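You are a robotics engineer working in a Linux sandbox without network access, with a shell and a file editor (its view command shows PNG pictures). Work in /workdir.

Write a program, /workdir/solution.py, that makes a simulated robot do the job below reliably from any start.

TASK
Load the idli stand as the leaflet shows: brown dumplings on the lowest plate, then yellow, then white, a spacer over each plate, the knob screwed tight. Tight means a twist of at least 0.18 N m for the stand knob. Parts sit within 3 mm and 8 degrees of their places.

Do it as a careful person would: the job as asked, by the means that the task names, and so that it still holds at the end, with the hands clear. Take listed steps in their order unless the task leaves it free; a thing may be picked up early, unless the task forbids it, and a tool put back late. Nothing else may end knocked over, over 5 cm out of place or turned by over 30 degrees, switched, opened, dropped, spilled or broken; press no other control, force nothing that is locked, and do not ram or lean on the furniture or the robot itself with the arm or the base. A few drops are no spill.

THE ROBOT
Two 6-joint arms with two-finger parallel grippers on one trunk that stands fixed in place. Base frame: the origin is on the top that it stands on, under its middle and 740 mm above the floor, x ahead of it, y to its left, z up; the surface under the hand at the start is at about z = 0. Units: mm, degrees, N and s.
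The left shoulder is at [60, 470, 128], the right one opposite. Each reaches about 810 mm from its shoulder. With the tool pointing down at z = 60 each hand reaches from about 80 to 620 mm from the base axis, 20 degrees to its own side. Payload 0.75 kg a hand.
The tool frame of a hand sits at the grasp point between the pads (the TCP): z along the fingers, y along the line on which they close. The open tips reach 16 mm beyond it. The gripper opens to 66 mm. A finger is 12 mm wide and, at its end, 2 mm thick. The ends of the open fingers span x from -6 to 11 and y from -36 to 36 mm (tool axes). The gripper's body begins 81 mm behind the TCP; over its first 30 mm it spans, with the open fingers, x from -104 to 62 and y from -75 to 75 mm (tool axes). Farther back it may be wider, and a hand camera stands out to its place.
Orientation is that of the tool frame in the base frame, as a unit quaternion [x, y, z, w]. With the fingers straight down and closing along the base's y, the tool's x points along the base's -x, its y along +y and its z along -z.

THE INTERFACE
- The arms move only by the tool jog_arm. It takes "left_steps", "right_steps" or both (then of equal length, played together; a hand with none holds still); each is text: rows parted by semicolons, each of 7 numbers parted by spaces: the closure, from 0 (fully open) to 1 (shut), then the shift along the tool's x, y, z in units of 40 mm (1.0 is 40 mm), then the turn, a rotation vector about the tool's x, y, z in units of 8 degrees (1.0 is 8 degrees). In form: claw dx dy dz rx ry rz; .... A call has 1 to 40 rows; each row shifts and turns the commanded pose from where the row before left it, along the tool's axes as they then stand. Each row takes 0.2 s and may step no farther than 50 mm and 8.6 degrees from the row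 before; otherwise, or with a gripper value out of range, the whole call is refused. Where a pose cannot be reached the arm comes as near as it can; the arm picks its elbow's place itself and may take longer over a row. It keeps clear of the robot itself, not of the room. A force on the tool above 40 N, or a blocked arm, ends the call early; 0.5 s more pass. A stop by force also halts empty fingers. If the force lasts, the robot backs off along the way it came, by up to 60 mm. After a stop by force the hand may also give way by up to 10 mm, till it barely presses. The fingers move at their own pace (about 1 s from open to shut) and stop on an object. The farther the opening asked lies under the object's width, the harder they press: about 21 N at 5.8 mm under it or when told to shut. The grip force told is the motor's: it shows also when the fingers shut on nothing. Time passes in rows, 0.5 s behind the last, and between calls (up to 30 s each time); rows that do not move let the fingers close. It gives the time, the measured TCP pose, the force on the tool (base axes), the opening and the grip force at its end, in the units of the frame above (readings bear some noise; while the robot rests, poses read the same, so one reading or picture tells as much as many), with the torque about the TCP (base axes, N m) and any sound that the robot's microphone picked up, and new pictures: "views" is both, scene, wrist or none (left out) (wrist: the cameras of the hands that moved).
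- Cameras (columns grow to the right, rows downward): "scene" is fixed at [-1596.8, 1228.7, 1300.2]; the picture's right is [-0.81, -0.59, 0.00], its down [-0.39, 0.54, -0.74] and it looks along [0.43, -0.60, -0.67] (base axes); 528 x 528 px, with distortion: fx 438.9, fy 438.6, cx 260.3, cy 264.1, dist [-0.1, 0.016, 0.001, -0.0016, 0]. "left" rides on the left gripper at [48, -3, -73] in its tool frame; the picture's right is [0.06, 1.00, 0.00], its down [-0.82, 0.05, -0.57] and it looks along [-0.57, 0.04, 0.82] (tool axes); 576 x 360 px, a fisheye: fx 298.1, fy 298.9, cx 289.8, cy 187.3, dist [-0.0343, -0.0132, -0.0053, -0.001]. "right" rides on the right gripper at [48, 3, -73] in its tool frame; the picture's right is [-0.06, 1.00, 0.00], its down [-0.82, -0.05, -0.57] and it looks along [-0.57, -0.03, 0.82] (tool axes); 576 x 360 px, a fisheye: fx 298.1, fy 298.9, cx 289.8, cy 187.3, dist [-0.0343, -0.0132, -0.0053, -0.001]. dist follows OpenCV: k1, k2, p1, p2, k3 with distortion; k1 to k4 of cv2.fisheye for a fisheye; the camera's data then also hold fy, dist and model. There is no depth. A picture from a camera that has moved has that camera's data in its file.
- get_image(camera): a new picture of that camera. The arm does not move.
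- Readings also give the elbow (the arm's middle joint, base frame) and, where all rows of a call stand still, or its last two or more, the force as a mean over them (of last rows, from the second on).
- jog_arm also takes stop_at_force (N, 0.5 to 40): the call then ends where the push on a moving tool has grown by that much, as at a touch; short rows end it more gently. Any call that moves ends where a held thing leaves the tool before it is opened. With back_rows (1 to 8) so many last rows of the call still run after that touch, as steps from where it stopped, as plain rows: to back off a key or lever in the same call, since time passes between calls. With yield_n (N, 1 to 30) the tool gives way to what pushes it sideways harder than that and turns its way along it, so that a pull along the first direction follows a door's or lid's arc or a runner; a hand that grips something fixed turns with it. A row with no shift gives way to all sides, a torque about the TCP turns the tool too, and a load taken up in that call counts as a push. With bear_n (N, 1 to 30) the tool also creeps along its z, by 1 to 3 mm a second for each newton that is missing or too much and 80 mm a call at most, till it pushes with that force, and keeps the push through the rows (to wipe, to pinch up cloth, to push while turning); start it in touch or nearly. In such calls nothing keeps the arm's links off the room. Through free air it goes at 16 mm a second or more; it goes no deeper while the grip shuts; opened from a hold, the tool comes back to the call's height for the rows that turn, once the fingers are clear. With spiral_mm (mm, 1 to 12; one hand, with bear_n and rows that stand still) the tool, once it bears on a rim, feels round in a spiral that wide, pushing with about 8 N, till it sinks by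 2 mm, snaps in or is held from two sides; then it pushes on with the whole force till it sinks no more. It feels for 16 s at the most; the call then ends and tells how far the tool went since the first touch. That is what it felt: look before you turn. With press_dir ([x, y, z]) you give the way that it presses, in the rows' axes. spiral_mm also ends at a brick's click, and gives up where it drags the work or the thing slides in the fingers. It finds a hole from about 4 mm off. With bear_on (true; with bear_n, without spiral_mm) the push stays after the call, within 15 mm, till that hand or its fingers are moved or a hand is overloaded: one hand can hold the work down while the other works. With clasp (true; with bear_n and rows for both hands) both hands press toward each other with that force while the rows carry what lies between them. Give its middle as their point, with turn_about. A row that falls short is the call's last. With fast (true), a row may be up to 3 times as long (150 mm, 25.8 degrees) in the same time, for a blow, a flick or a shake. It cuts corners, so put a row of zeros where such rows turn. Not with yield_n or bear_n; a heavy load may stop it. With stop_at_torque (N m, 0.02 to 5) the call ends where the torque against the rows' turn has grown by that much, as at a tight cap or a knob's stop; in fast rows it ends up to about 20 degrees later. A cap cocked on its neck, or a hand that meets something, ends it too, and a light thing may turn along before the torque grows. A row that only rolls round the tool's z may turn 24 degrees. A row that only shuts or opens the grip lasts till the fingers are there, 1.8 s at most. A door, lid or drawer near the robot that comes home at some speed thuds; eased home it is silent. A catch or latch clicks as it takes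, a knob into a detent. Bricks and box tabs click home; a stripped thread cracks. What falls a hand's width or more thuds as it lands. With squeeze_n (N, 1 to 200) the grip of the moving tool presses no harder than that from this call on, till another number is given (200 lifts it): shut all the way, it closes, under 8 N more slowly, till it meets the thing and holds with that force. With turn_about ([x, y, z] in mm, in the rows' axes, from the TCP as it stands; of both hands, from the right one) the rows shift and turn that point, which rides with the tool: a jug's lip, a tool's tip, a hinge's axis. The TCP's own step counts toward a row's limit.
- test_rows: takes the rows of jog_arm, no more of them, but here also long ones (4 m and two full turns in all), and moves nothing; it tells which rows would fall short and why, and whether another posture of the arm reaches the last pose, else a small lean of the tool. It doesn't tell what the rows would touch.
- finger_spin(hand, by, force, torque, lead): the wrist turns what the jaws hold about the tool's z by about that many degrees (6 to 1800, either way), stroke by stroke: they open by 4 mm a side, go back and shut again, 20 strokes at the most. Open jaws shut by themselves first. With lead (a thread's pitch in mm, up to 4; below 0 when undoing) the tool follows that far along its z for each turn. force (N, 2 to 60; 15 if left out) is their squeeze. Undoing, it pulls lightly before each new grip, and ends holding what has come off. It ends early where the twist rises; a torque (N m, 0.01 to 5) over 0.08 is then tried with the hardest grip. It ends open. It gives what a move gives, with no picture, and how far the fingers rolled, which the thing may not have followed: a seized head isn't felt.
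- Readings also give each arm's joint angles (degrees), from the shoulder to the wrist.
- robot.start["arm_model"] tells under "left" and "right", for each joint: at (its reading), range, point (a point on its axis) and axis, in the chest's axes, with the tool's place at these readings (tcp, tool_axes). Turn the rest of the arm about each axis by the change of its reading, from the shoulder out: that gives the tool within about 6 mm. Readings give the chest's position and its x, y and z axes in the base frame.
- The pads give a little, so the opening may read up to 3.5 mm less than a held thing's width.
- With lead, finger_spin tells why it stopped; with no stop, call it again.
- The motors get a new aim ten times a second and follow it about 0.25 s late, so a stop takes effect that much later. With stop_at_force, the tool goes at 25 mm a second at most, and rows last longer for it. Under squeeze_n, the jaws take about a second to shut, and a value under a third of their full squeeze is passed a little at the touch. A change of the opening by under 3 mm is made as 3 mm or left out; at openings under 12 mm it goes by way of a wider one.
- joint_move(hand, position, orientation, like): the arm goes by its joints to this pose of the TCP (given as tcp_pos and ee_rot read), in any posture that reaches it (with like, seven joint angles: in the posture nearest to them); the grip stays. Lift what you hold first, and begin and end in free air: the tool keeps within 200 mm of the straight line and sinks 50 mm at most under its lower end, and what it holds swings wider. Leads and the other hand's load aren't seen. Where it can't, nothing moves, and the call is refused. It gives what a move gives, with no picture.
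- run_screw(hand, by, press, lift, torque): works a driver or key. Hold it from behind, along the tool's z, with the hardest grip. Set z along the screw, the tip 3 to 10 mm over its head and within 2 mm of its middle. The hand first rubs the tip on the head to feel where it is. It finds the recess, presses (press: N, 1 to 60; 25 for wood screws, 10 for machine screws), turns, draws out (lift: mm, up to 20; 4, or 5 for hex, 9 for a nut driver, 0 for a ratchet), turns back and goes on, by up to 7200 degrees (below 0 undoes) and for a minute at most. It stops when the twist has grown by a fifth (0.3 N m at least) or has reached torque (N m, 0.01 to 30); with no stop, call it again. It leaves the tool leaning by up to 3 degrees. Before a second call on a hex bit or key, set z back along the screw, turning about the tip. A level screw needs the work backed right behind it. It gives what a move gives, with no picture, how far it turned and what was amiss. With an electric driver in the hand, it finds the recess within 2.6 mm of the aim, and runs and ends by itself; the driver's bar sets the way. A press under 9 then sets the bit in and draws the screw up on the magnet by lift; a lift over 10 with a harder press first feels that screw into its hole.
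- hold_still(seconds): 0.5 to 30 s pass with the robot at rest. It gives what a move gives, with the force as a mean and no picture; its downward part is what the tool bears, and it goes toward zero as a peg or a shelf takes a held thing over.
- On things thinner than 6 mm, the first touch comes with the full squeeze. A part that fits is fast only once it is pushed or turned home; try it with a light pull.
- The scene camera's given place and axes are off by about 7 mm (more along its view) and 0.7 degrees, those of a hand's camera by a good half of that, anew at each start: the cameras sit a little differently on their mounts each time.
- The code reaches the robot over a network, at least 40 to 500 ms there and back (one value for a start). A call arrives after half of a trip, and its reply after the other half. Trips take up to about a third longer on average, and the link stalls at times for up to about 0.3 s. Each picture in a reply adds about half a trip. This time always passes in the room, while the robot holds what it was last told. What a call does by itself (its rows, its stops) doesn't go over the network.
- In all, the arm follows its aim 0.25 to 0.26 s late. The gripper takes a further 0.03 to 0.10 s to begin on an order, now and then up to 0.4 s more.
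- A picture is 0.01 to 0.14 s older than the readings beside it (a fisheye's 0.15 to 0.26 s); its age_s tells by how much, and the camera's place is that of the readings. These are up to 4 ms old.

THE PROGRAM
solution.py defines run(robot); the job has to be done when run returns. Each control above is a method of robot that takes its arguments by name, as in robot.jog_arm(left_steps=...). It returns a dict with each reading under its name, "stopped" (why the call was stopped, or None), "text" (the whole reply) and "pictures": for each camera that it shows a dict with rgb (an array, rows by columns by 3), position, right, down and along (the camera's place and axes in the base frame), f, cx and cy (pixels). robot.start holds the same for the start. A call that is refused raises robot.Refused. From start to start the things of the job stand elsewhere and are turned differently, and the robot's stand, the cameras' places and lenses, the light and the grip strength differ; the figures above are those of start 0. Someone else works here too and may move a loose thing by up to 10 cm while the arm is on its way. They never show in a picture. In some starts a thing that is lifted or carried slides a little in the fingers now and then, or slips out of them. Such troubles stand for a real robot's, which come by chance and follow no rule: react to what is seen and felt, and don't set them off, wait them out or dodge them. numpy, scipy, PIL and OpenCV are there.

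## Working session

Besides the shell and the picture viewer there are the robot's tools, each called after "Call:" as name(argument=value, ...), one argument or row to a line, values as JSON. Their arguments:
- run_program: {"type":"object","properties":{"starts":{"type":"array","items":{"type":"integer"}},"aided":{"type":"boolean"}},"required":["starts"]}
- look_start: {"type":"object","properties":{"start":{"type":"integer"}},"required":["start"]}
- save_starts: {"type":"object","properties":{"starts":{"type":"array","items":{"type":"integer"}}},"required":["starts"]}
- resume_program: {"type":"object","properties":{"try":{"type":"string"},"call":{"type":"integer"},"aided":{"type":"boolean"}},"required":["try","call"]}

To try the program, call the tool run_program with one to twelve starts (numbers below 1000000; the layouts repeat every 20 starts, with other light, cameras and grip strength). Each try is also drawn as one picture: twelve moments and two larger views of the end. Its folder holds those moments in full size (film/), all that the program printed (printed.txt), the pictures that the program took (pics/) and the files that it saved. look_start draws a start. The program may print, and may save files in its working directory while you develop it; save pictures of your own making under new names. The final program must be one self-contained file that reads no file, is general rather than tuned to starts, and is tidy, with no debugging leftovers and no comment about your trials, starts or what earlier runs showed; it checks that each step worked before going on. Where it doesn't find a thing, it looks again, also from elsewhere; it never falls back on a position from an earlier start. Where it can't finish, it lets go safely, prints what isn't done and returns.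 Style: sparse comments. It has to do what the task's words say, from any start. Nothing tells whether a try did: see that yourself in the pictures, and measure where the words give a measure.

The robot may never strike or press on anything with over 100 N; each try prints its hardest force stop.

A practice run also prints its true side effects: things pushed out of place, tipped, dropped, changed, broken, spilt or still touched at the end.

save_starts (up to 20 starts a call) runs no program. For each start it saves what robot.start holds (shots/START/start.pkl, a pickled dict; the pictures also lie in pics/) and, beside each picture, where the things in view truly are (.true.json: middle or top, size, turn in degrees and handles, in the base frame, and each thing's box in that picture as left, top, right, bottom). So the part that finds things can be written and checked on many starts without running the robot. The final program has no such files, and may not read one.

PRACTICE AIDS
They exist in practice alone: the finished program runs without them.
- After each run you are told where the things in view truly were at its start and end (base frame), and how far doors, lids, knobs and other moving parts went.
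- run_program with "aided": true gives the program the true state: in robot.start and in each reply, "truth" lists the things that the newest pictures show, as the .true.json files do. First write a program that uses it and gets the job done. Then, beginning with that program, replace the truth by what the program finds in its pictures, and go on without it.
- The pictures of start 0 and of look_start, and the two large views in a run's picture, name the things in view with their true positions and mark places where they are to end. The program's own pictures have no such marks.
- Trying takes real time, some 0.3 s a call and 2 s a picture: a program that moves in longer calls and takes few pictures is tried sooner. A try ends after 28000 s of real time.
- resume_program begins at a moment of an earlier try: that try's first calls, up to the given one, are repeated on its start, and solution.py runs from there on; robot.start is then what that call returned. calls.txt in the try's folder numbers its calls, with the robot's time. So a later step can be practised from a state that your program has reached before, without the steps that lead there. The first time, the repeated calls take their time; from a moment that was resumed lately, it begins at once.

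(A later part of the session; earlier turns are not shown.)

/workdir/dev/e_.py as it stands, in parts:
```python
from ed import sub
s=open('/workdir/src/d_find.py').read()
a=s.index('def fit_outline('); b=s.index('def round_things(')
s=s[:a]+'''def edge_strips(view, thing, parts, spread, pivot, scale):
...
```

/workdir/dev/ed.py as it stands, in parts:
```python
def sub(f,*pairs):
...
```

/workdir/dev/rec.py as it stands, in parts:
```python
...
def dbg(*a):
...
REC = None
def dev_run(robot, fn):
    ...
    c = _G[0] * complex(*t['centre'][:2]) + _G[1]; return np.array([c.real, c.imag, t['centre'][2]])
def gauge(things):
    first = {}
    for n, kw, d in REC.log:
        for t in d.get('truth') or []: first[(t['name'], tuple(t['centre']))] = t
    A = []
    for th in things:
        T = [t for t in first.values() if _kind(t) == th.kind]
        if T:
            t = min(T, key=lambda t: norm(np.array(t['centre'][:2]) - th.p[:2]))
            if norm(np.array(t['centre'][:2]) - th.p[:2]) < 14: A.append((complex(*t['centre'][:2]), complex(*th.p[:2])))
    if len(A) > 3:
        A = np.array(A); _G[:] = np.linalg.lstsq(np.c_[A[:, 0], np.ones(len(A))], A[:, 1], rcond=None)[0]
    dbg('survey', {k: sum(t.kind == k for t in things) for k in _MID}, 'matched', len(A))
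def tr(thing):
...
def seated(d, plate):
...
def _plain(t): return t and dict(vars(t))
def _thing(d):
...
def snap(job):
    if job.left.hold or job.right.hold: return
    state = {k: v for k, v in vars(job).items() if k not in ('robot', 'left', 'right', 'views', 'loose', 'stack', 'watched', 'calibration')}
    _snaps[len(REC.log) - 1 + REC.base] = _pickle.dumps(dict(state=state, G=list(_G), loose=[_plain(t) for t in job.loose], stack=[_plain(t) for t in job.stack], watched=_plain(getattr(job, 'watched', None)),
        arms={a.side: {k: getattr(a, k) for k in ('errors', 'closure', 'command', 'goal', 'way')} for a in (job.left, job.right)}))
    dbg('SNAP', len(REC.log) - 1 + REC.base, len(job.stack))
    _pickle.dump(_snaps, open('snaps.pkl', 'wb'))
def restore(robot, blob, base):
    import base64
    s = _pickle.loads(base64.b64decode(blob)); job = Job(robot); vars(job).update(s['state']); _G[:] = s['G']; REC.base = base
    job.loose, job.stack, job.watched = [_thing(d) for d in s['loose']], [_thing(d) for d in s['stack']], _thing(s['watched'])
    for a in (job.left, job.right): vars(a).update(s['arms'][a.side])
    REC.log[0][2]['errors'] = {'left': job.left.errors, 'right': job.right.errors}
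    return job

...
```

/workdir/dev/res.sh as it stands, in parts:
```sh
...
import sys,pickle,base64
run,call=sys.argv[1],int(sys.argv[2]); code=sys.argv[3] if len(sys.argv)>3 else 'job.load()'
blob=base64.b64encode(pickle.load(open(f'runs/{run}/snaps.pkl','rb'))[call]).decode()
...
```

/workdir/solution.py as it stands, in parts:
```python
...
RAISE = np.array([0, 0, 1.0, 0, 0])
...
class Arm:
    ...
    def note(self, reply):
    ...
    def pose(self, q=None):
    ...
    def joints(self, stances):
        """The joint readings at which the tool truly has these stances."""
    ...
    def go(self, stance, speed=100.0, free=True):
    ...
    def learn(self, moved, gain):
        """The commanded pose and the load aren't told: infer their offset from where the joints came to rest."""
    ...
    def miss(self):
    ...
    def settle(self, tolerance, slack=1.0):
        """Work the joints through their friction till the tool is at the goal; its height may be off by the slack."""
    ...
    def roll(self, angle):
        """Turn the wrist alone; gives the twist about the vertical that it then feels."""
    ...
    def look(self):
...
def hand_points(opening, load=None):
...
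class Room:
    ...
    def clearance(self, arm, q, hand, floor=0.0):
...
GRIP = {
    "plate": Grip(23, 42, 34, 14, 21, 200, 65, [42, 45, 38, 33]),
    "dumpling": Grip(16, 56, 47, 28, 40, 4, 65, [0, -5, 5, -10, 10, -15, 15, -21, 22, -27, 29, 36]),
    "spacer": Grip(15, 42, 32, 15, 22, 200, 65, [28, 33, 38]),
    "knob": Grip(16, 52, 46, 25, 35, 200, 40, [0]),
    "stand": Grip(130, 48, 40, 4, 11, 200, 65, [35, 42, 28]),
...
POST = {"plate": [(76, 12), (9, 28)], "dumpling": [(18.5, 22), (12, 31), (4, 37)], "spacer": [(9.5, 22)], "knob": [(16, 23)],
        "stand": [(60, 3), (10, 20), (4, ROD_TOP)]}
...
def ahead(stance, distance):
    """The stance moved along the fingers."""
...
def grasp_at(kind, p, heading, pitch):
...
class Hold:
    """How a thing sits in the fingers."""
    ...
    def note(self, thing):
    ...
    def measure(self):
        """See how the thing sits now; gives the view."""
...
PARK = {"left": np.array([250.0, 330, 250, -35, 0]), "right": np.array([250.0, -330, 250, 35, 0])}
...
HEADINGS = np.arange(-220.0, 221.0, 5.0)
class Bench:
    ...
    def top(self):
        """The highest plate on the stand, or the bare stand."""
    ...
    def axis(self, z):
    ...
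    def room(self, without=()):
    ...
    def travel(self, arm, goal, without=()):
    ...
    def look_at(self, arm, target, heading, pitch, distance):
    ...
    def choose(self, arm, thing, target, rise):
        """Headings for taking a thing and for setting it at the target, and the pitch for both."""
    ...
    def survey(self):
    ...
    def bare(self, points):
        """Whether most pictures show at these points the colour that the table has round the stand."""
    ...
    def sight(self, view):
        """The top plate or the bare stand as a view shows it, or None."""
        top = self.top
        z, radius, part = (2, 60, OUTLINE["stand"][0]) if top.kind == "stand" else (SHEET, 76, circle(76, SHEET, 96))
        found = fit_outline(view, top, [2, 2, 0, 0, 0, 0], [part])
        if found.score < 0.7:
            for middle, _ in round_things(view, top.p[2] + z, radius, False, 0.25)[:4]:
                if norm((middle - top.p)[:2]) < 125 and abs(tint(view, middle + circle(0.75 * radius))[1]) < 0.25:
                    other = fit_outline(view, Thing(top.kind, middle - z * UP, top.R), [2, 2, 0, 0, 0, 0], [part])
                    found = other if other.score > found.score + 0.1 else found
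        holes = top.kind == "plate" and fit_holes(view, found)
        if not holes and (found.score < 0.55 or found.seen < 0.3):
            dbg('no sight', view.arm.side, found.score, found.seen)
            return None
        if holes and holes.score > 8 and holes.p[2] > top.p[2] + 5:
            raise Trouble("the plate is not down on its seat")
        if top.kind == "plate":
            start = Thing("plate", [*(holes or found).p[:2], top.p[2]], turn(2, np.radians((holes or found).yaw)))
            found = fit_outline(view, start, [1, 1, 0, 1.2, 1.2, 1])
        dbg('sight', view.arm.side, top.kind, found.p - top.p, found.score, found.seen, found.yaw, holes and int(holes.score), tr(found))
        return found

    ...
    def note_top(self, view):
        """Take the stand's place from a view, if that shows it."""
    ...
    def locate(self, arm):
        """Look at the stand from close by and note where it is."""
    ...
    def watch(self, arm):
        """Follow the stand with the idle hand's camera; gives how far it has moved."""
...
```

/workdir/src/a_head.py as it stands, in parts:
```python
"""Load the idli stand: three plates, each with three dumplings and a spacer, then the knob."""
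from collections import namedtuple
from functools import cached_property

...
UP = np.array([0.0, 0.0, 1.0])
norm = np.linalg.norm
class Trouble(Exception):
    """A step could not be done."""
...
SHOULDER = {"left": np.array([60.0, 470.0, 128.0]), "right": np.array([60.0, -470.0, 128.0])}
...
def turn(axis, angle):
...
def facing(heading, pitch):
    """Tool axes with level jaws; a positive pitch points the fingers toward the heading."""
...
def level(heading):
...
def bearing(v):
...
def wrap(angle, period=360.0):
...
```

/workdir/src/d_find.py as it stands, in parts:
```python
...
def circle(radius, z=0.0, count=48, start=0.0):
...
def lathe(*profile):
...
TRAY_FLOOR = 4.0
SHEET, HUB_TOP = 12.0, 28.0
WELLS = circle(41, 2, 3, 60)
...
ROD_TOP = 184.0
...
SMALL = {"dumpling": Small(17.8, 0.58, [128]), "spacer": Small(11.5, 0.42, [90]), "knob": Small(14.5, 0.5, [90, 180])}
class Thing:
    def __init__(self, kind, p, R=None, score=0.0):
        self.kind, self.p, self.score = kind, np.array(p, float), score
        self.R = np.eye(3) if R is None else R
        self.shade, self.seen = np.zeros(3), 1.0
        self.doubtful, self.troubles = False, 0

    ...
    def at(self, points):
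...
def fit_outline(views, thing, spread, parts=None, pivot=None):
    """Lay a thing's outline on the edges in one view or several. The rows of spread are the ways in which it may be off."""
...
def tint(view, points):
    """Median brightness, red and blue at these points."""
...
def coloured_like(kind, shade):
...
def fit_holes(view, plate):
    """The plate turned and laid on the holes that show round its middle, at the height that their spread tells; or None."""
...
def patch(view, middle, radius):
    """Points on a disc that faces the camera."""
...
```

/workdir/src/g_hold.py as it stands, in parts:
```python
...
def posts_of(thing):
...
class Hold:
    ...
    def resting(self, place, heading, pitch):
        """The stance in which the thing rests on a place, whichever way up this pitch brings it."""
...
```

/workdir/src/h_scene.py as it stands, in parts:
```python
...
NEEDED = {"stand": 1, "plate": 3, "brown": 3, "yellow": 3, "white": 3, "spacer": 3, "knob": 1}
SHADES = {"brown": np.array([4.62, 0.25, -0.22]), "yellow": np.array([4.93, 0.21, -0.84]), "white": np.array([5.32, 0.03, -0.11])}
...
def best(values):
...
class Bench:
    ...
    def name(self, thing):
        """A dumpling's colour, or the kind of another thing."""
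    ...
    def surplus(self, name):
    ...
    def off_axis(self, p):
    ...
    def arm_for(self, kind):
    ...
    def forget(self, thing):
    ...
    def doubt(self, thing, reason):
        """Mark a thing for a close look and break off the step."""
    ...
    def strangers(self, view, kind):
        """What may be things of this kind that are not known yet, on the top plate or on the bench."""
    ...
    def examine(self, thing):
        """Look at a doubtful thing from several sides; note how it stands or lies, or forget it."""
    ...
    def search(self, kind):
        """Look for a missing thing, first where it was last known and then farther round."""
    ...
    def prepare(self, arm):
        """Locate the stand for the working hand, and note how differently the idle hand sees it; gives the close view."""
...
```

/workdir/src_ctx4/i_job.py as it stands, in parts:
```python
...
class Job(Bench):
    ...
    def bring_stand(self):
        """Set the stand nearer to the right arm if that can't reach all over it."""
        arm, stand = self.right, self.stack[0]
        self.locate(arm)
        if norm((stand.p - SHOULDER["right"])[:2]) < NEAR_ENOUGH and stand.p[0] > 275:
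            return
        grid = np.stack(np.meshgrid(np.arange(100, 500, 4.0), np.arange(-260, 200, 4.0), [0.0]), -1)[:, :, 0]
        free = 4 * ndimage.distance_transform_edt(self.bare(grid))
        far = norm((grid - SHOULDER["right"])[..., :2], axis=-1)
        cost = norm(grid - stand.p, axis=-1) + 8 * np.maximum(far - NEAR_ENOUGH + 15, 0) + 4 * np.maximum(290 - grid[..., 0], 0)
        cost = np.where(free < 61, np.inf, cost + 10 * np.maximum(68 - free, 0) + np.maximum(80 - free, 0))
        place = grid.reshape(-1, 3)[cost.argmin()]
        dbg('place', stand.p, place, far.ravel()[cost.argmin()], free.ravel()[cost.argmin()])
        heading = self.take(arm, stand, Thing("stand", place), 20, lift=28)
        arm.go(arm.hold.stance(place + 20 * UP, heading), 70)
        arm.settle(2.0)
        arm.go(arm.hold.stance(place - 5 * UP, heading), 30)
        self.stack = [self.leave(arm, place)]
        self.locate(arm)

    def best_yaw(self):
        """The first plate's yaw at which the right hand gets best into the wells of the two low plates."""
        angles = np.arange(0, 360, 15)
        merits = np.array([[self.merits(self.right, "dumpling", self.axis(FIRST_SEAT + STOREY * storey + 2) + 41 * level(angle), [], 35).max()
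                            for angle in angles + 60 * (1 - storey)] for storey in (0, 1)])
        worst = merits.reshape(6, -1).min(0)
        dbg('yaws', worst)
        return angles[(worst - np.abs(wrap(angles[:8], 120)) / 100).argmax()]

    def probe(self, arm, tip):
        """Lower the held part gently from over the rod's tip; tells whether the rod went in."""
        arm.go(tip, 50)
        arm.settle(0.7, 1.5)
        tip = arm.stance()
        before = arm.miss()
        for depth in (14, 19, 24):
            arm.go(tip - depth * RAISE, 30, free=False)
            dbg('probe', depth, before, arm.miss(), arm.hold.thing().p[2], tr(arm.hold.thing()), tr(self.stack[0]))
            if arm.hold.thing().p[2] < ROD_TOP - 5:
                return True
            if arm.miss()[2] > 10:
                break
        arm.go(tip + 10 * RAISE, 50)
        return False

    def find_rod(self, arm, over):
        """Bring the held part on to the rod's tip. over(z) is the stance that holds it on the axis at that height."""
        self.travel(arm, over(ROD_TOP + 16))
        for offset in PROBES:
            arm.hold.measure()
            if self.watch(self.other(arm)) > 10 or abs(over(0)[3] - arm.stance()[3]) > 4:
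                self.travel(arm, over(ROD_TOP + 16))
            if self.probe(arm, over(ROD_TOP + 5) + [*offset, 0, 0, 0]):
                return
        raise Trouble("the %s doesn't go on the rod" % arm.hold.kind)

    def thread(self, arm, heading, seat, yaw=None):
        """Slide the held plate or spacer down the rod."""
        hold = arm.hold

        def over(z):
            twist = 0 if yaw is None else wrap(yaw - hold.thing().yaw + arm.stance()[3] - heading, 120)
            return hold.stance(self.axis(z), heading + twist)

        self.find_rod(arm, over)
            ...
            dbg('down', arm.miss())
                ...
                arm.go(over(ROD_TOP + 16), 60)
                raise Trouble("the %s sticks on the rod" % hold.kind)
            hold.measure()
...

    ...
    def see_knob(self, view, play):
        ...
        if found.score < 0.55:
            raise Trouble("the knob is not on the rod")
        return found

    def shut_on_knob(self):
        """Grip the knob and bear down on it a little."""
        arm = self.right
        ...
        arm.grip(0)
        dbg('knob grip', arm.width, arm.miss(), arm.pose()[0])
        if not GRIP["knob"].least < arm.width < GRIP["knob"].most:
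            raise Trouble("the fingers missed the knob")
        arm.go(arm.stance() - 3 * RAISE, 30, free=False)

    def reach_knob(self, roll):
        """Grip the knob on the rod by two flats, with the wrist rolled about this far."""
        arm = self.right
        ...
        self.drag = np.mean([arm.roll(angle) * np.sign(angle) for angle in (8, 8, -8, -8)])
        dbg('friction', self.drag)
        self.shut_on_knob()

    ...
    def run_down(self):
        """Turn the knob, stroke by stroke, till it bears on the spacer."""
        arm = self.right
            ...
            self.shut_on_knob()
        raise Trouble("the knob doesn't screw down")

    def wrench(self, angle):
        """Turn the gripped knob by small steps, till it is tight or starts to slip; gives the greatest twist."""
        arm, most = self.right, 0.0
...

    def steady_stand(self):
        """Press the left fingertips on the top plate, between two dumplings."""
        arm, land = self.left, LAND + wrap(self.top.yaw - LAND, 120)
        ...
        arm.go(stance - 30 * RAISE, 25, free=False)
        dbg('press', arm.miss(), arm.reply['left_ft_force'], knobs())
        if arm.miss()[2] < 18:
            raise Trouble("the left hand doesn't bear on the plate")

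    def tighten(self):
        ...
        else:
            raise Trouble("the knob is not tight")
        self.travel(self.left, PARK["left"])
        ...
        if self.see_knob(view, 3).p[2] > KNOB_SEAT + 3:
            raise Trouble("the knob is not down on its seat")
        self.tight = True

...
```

```bash
cd /workdir && cat > src/i_hand.py <<'E'


# ---------------------------------------------------------------- taking and leaving

TIPPING = np.array([-46, -38, -20, 0, 20, 38, 45, 52])
CLEAR_HEIGHT = 220.0


class Hands(Bench):
    """Picks things up, sets them down, stands fallen ones up and gets the hands free after a setback."""

    def refind(self, view, thing):
        """A thing as a close view shows it, or None."""
        found = fit_outline(view, thing, [2, 2, 0, 0, 0, 2 if thing.kind == "plate" else 8 * (thing.kind == "knob" or thing.lying)])
        dbg('refind', thing.kind, found.p - thing.p, found.score, found.seen, tr(found))
        return found if found.score > 0.45 else None

    def review(self, view, thing):
        """Take a thing's place from the last view before the grip, and make sure that nothing has been put beside it."""
        if thing.kind == "stand":
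            rod = fit_outline(view, thing, [1.5, 1.5, 0, 0, 0, 0], [lathe((100, 4), (ROD_TOP, 4))])
            dbg('rod', rod.p - thing.p, rod.score)
            if rod.score < 0.5:
                raise Trouble("the stand is not where it was")
            return
        found = self.refind(view, thing)
        if not found or norm(found.p - thing.p) > 7:
            self.doubt(thing, "is not where it was")
        thing.p[:2], thing.R = found.p[:2], found.R
        for kind in SMALL if thing.kind in SMALL else ():
            for other in self.strangers(view, kind):
                if norm(other.p - thing.p) < 90:
                    self.doubt(other, "beside it is new there")

    def grasp(self, arm, thing, stance):
        grip = GRIP[thing.kind]
        arm.go(stance, 90)
        arm.settle(1.0)
        arm.grip(0, grip.squeeze)
        dbg('shut', arm.width, arm.miss())
        if not grip.least < arm.width < grip.most:
            arm.grip(grip.wide)
            self.doubt(thing, "was missed by the fingers")
        self.forget(thing)
        arm.hold = Hold(arm, thing)

    def take(self, arm, thing, heading, pitch, lift=45.0):
        self.travel(arm, ahead(grasp_at(thing, heading, pitch), -65), GRIP[thing.kind].wide)
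        self.review(arm.look(), thing)
        grasp = grasp_at(thing, heading, pitch)
        self.grasp(arm, thing, grasp)
        arm.go(grasp + lift * RAISE, 80)
        arm.learn(np.abs(arm.way) > 0.9, 0.6)
        if thing.kind != "stand":
            arm.hold.measure()

    def fetch(self, arm, thing, target, rise, lift=45.0):
        """Pick a thing up in a grip that suits the target; gives the heading for setting it down."""
        heading, then, pitch = self.choose(arm, thing, target, rise)
        if thing.kind == "knob":
            heading += wrap(thing.yaw + 22.5 - heading, 45)
        self.take(arm, thing, heading, pitch, lift)
        return then

    def draw(self, arm, end):
        """Move straight toward a stance, as far as there is room."""
        stances = np.linspace(arm.stance(), end, 15)
        gaps = self.room(arm).clearance(arm, arm.joints(stances), hand_points(arm.width, arm.hold.load if arm.hold else None))
        count = np.argmin(np.r_[gaps[1:] > min(gaps[0], 4) - 2.5, False])
        dbg('draw short', count, gaps) if count < 14 else None
        if count:
            arm.go(stances[count], 80)
            arm.learn(np.abs(arm.way) > 0.9, 0.5)

    def leave(self, arm, things, p=None):
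        """Let the held thing join these things, upright at p or else in doubt, and draw the fingers back."""
        thing, now, grip = arm.hold.taken, arm.hold.thing(), GRIP[arm.hold.kind]
        dbg('leave', thing.kind, now.p - (0 if p is None else p), 'miss', arm.miss(), tr(now))
        thing.p, thing.R = (now.p, now.R) if p is None else (np.array(p, float), turn(2, np.radians(now.yaw)))
        thing.doubtful = p is None
        arm.grip(grip.loose)
        arm.hold = None
        things.append(thing)
        self.draw(arm, ahead(arm.stance(), -grip.approach))

    def set_down(self, arm, place, heading, pitch):
        self.travel(arm, arm.hold.resting(place, heading, pitch) + 30 * RAISE)
        arm.hold.measure()
        arm.go(arm.hold.resting(place, heading, pitch) + 1.5 * RAISE, 45)
        arm.settle(1.5, 1.5)
        self.leave(arm, self.loose)

    def set_stand(self, place, heading):
        arm = self.right
        arm.go(arm.hold.stance(place + 20 * UP, heading), 70)
        arm.settle(2.0)
        arm.go(arm.hold.stance(place - 5 * UP, heading), 30)
        self.leave(arm, self.stack, place)

    def vacancies(self, arm, thing, pitches):
        """The places on the tray that have fallen free, and the merits of the grips there."""
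        kinds = [thing.kind] + ["dumpling"] * (thing.kind in SMALL)
        places = [Thing(thing.kind, place.p) for place in self.places if place.kind in kinds]
        others = np.array([post for other in self.loose + self.stack if other is not thing for post in posts_of(other)])
        places = [place for place in places if (norm(others[:, :2] - place.p[:2], axis=1) - others[:, 2]).min() > POST[thing.kind][0][0] + 3]
        if not places:
            raise Trouble("there is no free place for the %s" % thing.kind)
        return [place.p for place in places], np.array([self.merits(arm, place, [thing], 35, pitches) for place in places])

    def threaded(self, hold):
        p = hold.thing().p
        return self.off_axis(p) < 6 and p[2] < ROD_TOP

    def put_back(self, arm):
        hold = arm.hold
        if hold.kind == "stand":
            self.set_stand(hold.taken.p, arm.stance()[3])
            return
        if self.threaded(hold):
            arm.go(arm.stance() + (ROD_TOP + 16 - hold.thing().p[2]) * RAISE, 60)
        pitch = np.clip(wrap(hold.stance(UP, 0)[4]), TIPPING[0], TIPPING[-1])
        places, merits = self.vacancies(arm, hold.taken, [pitch])
        k, _, j = best(merits - np.abs(HEADINGS - arm.stance()[3]) / 60)
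        if not np.isfinite(merits.max()):
            raise Trouble("the %s can't be put back" % hold.kind)
        self.set_down(arm, places[k], HEADINGS[j], pitch)

    def stand_up(self, thing):
        """Turn a fallen thing up by taking it from one side and leaving it from the other, or first lay it where that can be done."""
        arm = self.right
        take = self.merits(arm, thing, [thing], 45, TIPPING)
        places, put = self.vacancies(arm, thing, TIPPING)
        off = thing.lean - HEADINGS
        square = np.abs(wrap(off, 180)) < 2.6
        swing = np.cos(np.radians(off))[:, None] * (TIPPING - TIPPING[:, None])[:, None]
        rest = np.abs(thing.tilt - 90 * (thing.tilt > 150) - swing)
        able = square[:, None] & (rest < (33 if thing.kind == "dumpling" else 16))
        total = np.where(able, take[..., None] + put.max((0, 2)) - rest, -np.inf)
        if np.isfinite(total.max()):
            first, i, second = best(total)
            k, j = best(put[:, second] - np.abs(HEADINGS - HEADINGS[i]) / 120)
        else:
            leans = np.arange(0, 360, 5)
            forward_, backward = (np.abs(wrap(HEADINGS - leans[:, None] - half)) < 1 for half in (0, 180))
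            later = np.maximum(np.where(forward_, put[:, :1], -np.inf), np.where(backward, put[:, -1:], -np.inf)).max(2)
            later = later[:, np.round((off[:, None] + HEADINGS) / 5).astype(int) % len(leans)]
            take = take - np.where(square, 0, 5 if thing.kind == "dumpling" else np.inf)
            total = take[:, :, None] + put[:, :, None] + later[:, None] - np.abs(HEADINGS - HEADINGS[:, None]) / 120
            k, first, i, j = best(total)
            second = first
        dbg('stand up', thing.kind, thing.tilt, thing.lean, total.max(), HEADINGS[i], TIPPING[first], places[k], HEADINGS[j], TIPPING[second])
        if not np.isfinite(total.max()):
            raise Trouble("the fallen %s can't be taken" % thing.kind)
        self.take(arm, thing, HEADINGS[i], TIPPING[first])
        self.set_down(arm, places[k], HEADINGS[j], TIPPING[second])

    def recover(self):
        """Get both hands empty and above everything."""
        for arm in (self.right, self.left):
            arm.note(self.robot.hold_still(seconds=1.0))
            if arm.hold and not arm.hold.firm:
                print("The %s slipped out of the fingers." % arm.hold.kind)
                self.hints[arm.hold.kind], arm.hold = arm.hold.thing().p, None
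            if arm.hold:
                self.put_back(arm)
            elif arm.closure == 1 and arm.width > 4:
                arm.grip(arm.width + 14)
            if arm.stance()[2] < CLEAR_HEIGHT - 5:
                self.draw(arm, arm.stance() + (CLEAR_HEIGHT - arm.stance()[2]) * RAISE)

    def retire(self):
        """Park the hands; what one still holds is lowered as far as there is room and let go."""
        for arm in (self.right, self.left):
            with suppress(Trouble, self.robot.Refused):
                self.travel(arm, np.r_[PARK[arm.side][:4], arm.stance()[4] if arm.hold else 0])
            if arm.hold:
                with suppress(Trouble, self.robot.Refused):
                    self.draw(arm, arm.stance() - arm.hold.thing().floor * RAISE)
                with suppress(Trouble, self.robot.Refused):
                    self.leave(arm, self.loose)
E
git -C /workdir status >/dev/null 2>&1; rm src/i_job.py; cat > src/j_job.py <<'E'


# ---------------------------------------------------------------- the job

ORDER = [name for colour in ("brown", "yellow", "white") for name in ("plate", colour, colour, colour, "spacer")] + ["knob"]
FIRST_SEAT, STOREY, KNOB_SEAT = 20.0, 50.0, 170.0
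NEAR_ENOUGH = 485.0
KNOB_GRIP = 189.0
# Twists on the knob (N m) at which the free stand turns along and at which the knob is tight with a good margin.
SNUG, TIGHT = 0.13, 0.35
# The bearing from the rod at which the left hand can press on the top plate.
LAND = 80.0
PROBES = [(0, 0), (0, 0)] + [p[:2] for p in circle(2.2, 0, 4)] + [p[:2] for p in circle(3.5, 0, 6, 30)]
PATIENCE = 18


class Job(Hands):
    def __init__(self, robot):
        super().__init__(robot)
        self.yaw, self.drag, self.tight, self.done = 0.0, 0.0, False, False

    def remaining(self):
        """The parts that have yet to go on, in their order."""
        names = [self.name(thing) for thing in self.stack]
        return [name for k, name in enumerate(ORDER) if ORDER[:k].count(name) >= names.count(name)]

    def seat(self, kind):
        """The height at which the next part of this kind comes to rest on the rod."""
        plates = sum(thing.kind == "plate" for thing in self.stack)
        return {"plate": FIRST_SEAT + STOREY * plates, "spacer": self.top.p[2] + HUB_TOP, "knob": KNOB_SEAT + 7}[kind]

    def bring_stand(self):
        """Set the stand nearer to the right arm if that can't reach all over it."""
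        arm, stand = self.right, self.stack[0]
        self.locate(arm)
        if norm((stand.p - SHOULDER["right"])[:2]) < NEAR_ENOUGH and stand.p[0] > 275:
            return
        grid = np.stack(np.meshgrid(np.arange(100, 500, 4.0), np.arange(-260, 200, 4.0), [0.0]), -1)[:, :, 0]
        free = 4 * ndimage.distance_transform_edt(self.bare(grid))
        far = norm((grid - SHOULDER["right"])[..., :2], axis=-1)
        cost = norm(grid - stand.p, axis=-1) + 8 * np.maximum(far - NEAR_ENOUGH + 15, 0) + 4 * np.maximum(290 - grid[..., 0], 0)
        cost = np.where(free < 61, np.inf, cost + 10 * np.maximum(68 - free, 0) + np.maximum(80 - free, 0))
        place = grid[best(-cost)]
        dbg('place', stand.p, place, far[best(-cost)], free[best(-cost)])
        if np.isfinite(cost.min()) and norm(place - stand.p) > 14:
            self.set_stand(place, self.fetch(arm, stand, Thing("stand", place), 20, lift=28))
            self.locate(arm)

    def best_yaw(self):
        """The first plate's yaw at which the right hand gets best into the wells of the two low plates."""
        angles = np.arange(0, 360, 15)
        wells = [self.axis(FIRST_SEAT + STOREY * storey + 2) + 41 * level(angle + 60 * (1 - storey)) for storey in (0, 1) for angle in angles]
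        worst = np.reshape([self.merits(self.right, Thing("dumpling", well), [], 35).max() for well in wells], (6, -1)).min(0)
        dbg('yaws', worst)
        return angles[(worst - np.abs(wrap(angles[:8], 120)) / 100).argmax()]

    def inspect(self, view):
        """Make sure that the dumplings on the top plate still sit in the middles of their wells."""
        for dumpling in self.filling:
            found = fit_outline(view, dumpling, [2, 2, 0, 0, 0, 0])
            dbg('inspect', found.p - dumpling.p, found.score, found.seen, seated(found, self.top))
            if found.seen > 0.7 and dumpling.troubles < 3 and (found.score < 0.4 or norm(found.p - dumpling.p) > 2.6):
                self.doubt(dumpling, "has shifted in its well")

    # The rod

    def probe(self, arm, tip):
        """Lower the held part gently from over the rod's tip; tells whether the rod went in."""
        arm.go(tip, 50)
        arm.settle(0.7, 1.5)
        tip = arm.stance()
        for depth in (14, 19, 24):
            arm.go(tip - depth * RAISE, 30, free=False)
            dbg('probe', depth, arm.miss(), arm.hold.thing().p[2], tr(arm.hold.thing()), tr(self.stack[0]))
            if arm.hold.thing().p[2] < ROD_TOP - 5:
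                return True
            if arm.miss()[2] > 10:
                break
        arm.go(tip + 10 * RAISE, 50)
        return False

    def find_rod(self, arm, over):
        """Bring the held part on to the rod's tip. over(z) is the stance that holds it on the axis at that height."""
        self.travel(arm, over(ROD_TOP + 16))
        for offset in PROBES:
            arm.hold.measure()
            moved = self.watch(self.other(arm))
            if moved > 25:
                raise Trouble("the stand has been moved")
            if moved > 10 or abs(over(0)[3] - arm.stance()[3]) > 4:
                self.travel(arm, over(ROD_TOP + 16))
            if self.probe(arm, over(ROD_TOP + 5) + [*offset, 0, 0, 0]):
                return
        raise Trouble("the %s doesn't go on the rod" % arm.hold.kind)

    def thread(self, arm, thing, seat):
        """Take a plate or a spacer and slide it down the rod."""
        heading = self.fetch(arm, thing, Thing(thing.kind, self.axis(seat), turn(2, np.radians(self.yaw))), ROD_TOP + 16 - seat)
        hold = arm.hold

        def over(z):
            twist = wrap(self.yaw - hold.thing().yaw + arm.stance()[3] - heading, 120) if thing.kind == "plate" else 0
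            return hold.stance(self.axis(z), heading + twist)

        if not self.threaded(hold):
            self.find_rod(arm, over)
        for z in (max(ROD_TOP - 45, seat), seat):
            arm.go(over(z), 80, free=False)
            dbg('down', arm.miss())
            if arm.miss()[2] > 16:
                raise Trouble("the %s sticks on the rod" % thing.kind)
            hold.measure()
        for _ in range(2):
            gap, twist = hold.thing().p[2] - seat, over(0)[3] - arm.stance()[3]
            if gap > 2 or abs(twist) > 2:
                arm.go(over(seat - min(arm.miss()[2], 10)), 40, free=False)
        self.leave(arm, self.stack, self.axis(seat))

    def on_rod(self, view, thing):
        """A plate, spacer or knob as a view shows it near its supposed place on the rod, or None."""
        if thing.kind == "plate":
            found = fit_holes(view, thing)
            dbg('on rod', *([found.p - thing.p, found.score] if found else []))
            return found if found and found.score > 6 and abs(found.p[2] - thing.p[2]) < 8 else None
        starts = [Thing(thing.kind, thing.p, turn(2, np.radians(yaw))) for yaw in (0, 15, 30)]
        found = max((fit_outline(view, start, [0.8, 0.8, 1.5, 0, 0, 6]) for start in starts), key=lambda fit: fit.score)
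        shade = tint(view, patch(view, found.middle, 7))
        dbg('on rod', thing.kind, found.p - thing.p, found.score, found.seen, found.yaw, shade, tr(found))
        return found if found.score > 0.5 and coloured_like(thing.kind, shade) else None

    def retrieve(self, name):
        """Find a missing thing; one that was lost over the rod may have slid down it."""
        kind = "dumpling" if name in SHADES else name
        if kind != "dumpling" and self.remaining()[:1] == [kind] and kind in self.hints and self.off_axis(self.hints[kind]) < 30:
            thing = Thing(kind, self.axis(self.seat(kind)))
            for heading in (0, 40):
                view = self.look_at(self.arm_for(kind), thing.middle, heading, 12, 210)
                found = view and self.on_rod(view, thing)
                if found:
                    self.stack.append(Thing(kind, thing.p, found.R))
                    return
        self.search(kind)

    # Plates, dumplings and spacers

    def add_plate(self, plate):
        if len(self.stack) == 1:
            self.bring_stand()
        self.inspect(self.prepare(self.left))
        self.yaw = self.top.yaw + 60 if len(self.stack) > 1 else self.best_yaw()
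        self.thread(self.left, plate, self.seat("plate"))

    def check_plate(self):
        """Make sure that the newest plate is down on its seat, and turn it if it isn't staggered as it should be."""
        plate = self.top
        holes = fit_holes(self.prepare(self.right), plate)
        if holes and holes.score > 8 and holes.p[2] > plate.p[2] + 6:
            raise Trouble("the plate is not down on its seat")
        if abs(wrap(plate.yaw - self.yaw, 120)) > 3 and plate.troubles < 5:
            plate.troubles += 1
            self.prepare(self.left)
            self.thread(self.left, plate, plate.p[2])
            self.check_plate()

    def add_dumpling(self, dumpling):
        arm, plate = self.right, self.top
        if not self.filling:
            self.check_plate()
        empty = set(range(3)) - {thing.well for thing in self.filling}
        dumpling.well = max(empty, key=lambda k: norm(plate.at(WELLS[k]) - SHOULDER["right"]))
        well = WELLS[dumpling.well]
        heading = self.fetch(arm, dumpling, Thing("dumpling", plate.at(well)), 35)
        self.travel(arm, arm.hold.stance(plate.at(well) + 32 * UP, heading))
        before = plate.at(well)
        if not self.note_top(arm.hold.measure()):
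            self.watch(self.left)
        if norm(plate.at(well) - before) > 12:
            raise Trouble("the stand has been moved")
        for attempt in range(6):
            arm.go(arm.hold.stance(plate.at(well) + 2 * UP, heading), 45)
            arm.settle(0.7, 2.0)
            pitch = arm.stance()[4]
            self.leave(arm, self.stack, plate.at(well))
            view = arm.look()
            self.note_top(view)
            found = self.refind(view, dumpling)
            if not found:
                self.doubt(dumpling, "is not in its well")
            dbg('RESULT', self.name(dumpling), found.p - dumpling.p, seated(found, plate))
            if norm(found.p - dumpling.p) < 1.5 + 0.18 * attempt:
                return
            if attempt < 5:
                dumpling.p = found.p + UP
                self.grasp(arm, dumpling, grasp_at(dumpling, heading, pitch))
                arm.go(arm.stance() + 14 * RAISE, 45)
        self.doubt(dumpling, "doesn't sit in the middle of its well")

    def add_spacer(self, spacer):
        self.inspect(self.prepare(self.right))
        self.thread(self.right, spacer, self.seat("spacer"))
        if not self.on_rod(self.right.look(), spacer):
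            self.forget(spacer)
            raise Trouble("the spacer is not on its seat")

    # The knob

    def add_knob(self, knob):
        arm = self.right
        self.inspect(self.prepare(arm))
        heading = self.fetch(arm, knob, Thing("knob", self.axis(KNOB_SEAT)), 30)
        self.find_rod(arm, lambda z: arm.hold.stance(self.axis(z), heading))
        arm.roll(135 - np.degrees(arm.goal[5]))
        self.leave(arm, self.stack, self.axis(self.seat("knob")))

    @property
    def knob(self):
        return next(thing for thing in self.stack if thing.kind == "knob")

    def shut_on_knob(self):
        """Grip the knob and bear down on it a little."""
        arm = self.right
        arm.go(np.r_[self.axis(KNOB_GRIP), arm.stance()[3], 0], 70, free=False)
        arm.settle(0.8, 1.5)
        arm.grip(0)
        dbg('knob grip', arm.width, arm.miss(), arm.pose()[0])
        if not GRIP["knob"].least < arm.width < GRIP["knob"].most:
            raise Trouble("the fingers missed the knob")
        arm.go(arm.stance() - 3 * RAISE, 30, free=False)

    def reach_knob(self, roll):
        """Grip the knob on the rod by two flats, with the wrist rolled about this far."""
        arm = self.right
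        heading = bearing(self.axis(0) - SHOULDER["right"]) - roll
        self.travel(arm, np.r_[self.axis(KNOB_GRIP + 50), heading, 0], GRIP["knob"].loose)
        found = self.on_rod(arm.look(), self.knob)
        if not found:
            self.forget(self.knob)
            raise Trouble("the knob is not on the rod")
        heading += wrap(found.yaw + 22.5 - heading, 45)
        arm.go(np.r_[self.axis(KNOB_GRIP + 50), heading, 0], 150)
        self.drag = np.mean([arm.roll(angle) * np.sign(angle) for angle in (8, 8, -8, -8)])
        dbg('friction', self.drag)
        self.shut_on_knob()

    def let_knob_go(self):
        self.right.grip(GRIP["knob"].loose)
        self.right.go(self.right.stance() + 50 * RAISE, 70)

    def run_down(self):
        """Turn the knob, stroke by stroke, till it bears on the spacer."""
        arm = self.right
        self.locate(arm)
        self.reach_knob(-130)
        for _ in range(13):
            for _ in range(3):
                twist = arm.roll(90) - self.drag
                dbg('stroke', twist, arm.miss())
                if twist > SNUG:
                    self.let_knob_go()
                    self.knob.p[2] = KNOB_SEAT
                    return
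            arm.grip(GRIP["knob"].loose)
            arm.roll(-270)
            self.shut_on_knob()
        raise Trouble("the knob doesn't screw down")

    def wrench(self, angle):
        """Turn the gripped knob by small steps, till it is tight or starts to slip; gives the greatest twist."""
        arm, most = self.right, 0.0
        start, width = arm.pose()[0], arm.width
        for _ in range(int(angle / 8)):
            twist = arm.roll(8) - self.drag
            dbg('wrench', twist, arm.width, np.degrees(arm.q[5]), arm.pose()[0] - start)
            if norm(arm.pose()[0] - start) > 3.5 or abs(arm.width - width) > 1.5:
                break
            most = max(most, twist)
            if most > TIGHT:
                break
        return most

    def steady_stand(self):
        """Press the left fingertips on the top plate, between two dumplings."""
        arm, land = self.left, LAND + wrap(self.top.yaw - LAND, 120)
        stance = np.r_[self.top.at(SHEET * UP) + 48 * level(land) - facing(land - 180, 68) @ [8, 0, 16], land - 180, 68]
        self.travel(arm, ahead(stance, -90) + 25 * RAISE, 0)
        arm.go(stance + 12 * RAISE, 60)
        arm.settle(1.5, 3.0)
        arm.go(stance - 30 * RAISE, 25, free=False)
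        dbg('press', arm.miss(), arm.reply['left_ft_force'])
        if arm.miss()[2] < 18:
            raise Trouble("the left hand doesn't bear on the plate")

    def tighten(self):
        """Run the knob down, turn the stand by it till the left hand can steady the top plate, and twist the knob tight."""
        arm, twists = self.right, []
        self.travel(self.left, PARK["left"])
        self.run_down()
        for _ in range(7):
            self.locate(arm)
            spin = (self.top.yaw - LAND + 15) % 120 - 15
            if spin > 15:
                self.reach_knob(-spin / 2)
                self.wrench(spin + 8)
            else:
                self.reach_knob(55)
                self.steady_stand()
                twists.append(self.wrench(160 - np.degrees(arm.goal[5])))
                arm.grip(GRIP["knob"].loose)
                self.left.go(self.left.stance() + 45 * RAISE, 40)
                self.left.go(ahead(self.left.stance(), -90), 90)
            self.let_knob_go()
            if twists and max(twists) > TIGHT - 0.02 * (len(twists) - 1):
                self.tight = True
                return
        raise Trouble("the knob is not tight")

    def check_all(self):
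        self.travel(self.left, PARK["left"])
        self.inspect(self.locate(self.right))
        view = self.look_at(self.right, self.axis(150), 0, 25, 220)
        found = view and self.note_top(view) and self.on_rod(view, self.knob)
        if found and found.p[2] > KNOB_SEAT + 3:
            self.tight = False
            raise Trouble("the knob is not down on its seat")
        self.done = True

    # The whole

    def add(self, name):
        """Put the next part on: of several, one that lies on something first, a fallen or troublesome one last."""
        thing = min((thing for thing in self.loose if self.name(thing) == name),
                    key=lambda t: (t.floor < TRAY_FLOOR + 8, t.troubles // 2, t.lying, abs(t.p[1])))
        try:
            if thing.lying and thing.kind in SMALL:
                self.stand_up(thing)
            else:
                getattr(self, "add_" + thing.kind)(thing)
        except Trouble:
            thing.troubles += 1
            raise

    def step(self):
        doubtful = [thing for thing in self.loose if thing.doubtful]
        missing = [name for name in NEEDED if self.surplus(name) < 0]
        if not self.places:
            self.survey()
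            gauge(self)
        elif doubtful:
            self.examine(doubtful[0])
        elif missing:
            self.retrieve(missing[0])
        elif self.remaining():
            self.add(self.remaining()[0])
        elif not self.tight:
            self.tighten()
        else:
            self.check_all()

    def work(self):
        """Go on, step by step, till the job is done or many steps in a row have brought nothing."""
        most, idle, upset = 0, 0, False
        while not self.done and idle < PATIENCE:
            try:
                if upset:
                    self.recover()
                upset = False
                snap(self)
                self.step()
            except (Trouble, ValueError, self.robot.Refused) as trouble:
                print("Setback: %s" % trouble)
                dbg('SETBACK', trouble, '' if isinstance(trouble, Trouble) else _tb.format_exc())
                upset = True
            most, idle = max(most, len(self.stack)), 0 if len(self.stack) > most else idle + 1
        if upset:
            with suppress(Trouble, ValueError, self.robot.Refused):
                self.recover()


def run(robot):
    job = Job(robot)
    try:
        job.work()
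    finally:
        job.retire()
    if job.done:
        print("The stand is loaded and its knob is tight.")
    else:
        print("Not done: %s." % ", ".join(job.remaining() + ["tightening the knob"] * (not job.tight) + ["the last check"]))
E
cd dev && cat > e6.py <<'E'
from ed import sub
sub('a_head.py','from functools import','from contextlib import suppress\nfrom functools import')
sub('d_find.py','self.doubtful, self.troubles = False, 0','self.doubtful, self.troubles, self.well = False, 0, None')
sub('/workdir/dev/rec.py','''def gauge(things):
''','''def gauge(job):
    things = job.loose + job.stack
    REC.log[0][2]['errors'] = {'left': job.left.errors, 'right': job.right.errors}
''',
"'matched', len(A))","'matched', len(A), 'cast', job.cast)",
"('robot', 'left', 'right', 'views', 'loose', 'stack', 'watched', 'calibration')","('robot', 'left', 'right', 'views', 'loose', 'stack', 'places', 'dismissed')",
"watched=_plain(getattr(job, 'watched', None))","places=[_plain(t) for t in job.places]",
"job.loose, job.stack, job.watched = [_thing(d) for d in s['loose']], [_thing(d) for d in s['stack']], _thing(s['watched'])","job.loose, job.stack, job.places = ([_thing(d) for d in s[k]] for k in ('loose', 'stack', 'places'))",
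"    if job.left.hold or job.right.hold: return","    if job.left.hold or job.right.hold or not job.places: return")
open('/workdir/dev/x3.py','w').write('_run = run\ndef run(robot): dev_run(robot, _run)\n')
E
python3 e6.py && sed -i "s/else 'job.load()'/else 'job.work(); job.retire()'/" res.sh && ./mk.sh x3 && python3 -m pyflakes ../solution.py 2>&1 | head; grep -n in_range ../src/*
```

```text
built x3
python3.13: No module named pyflakes
```

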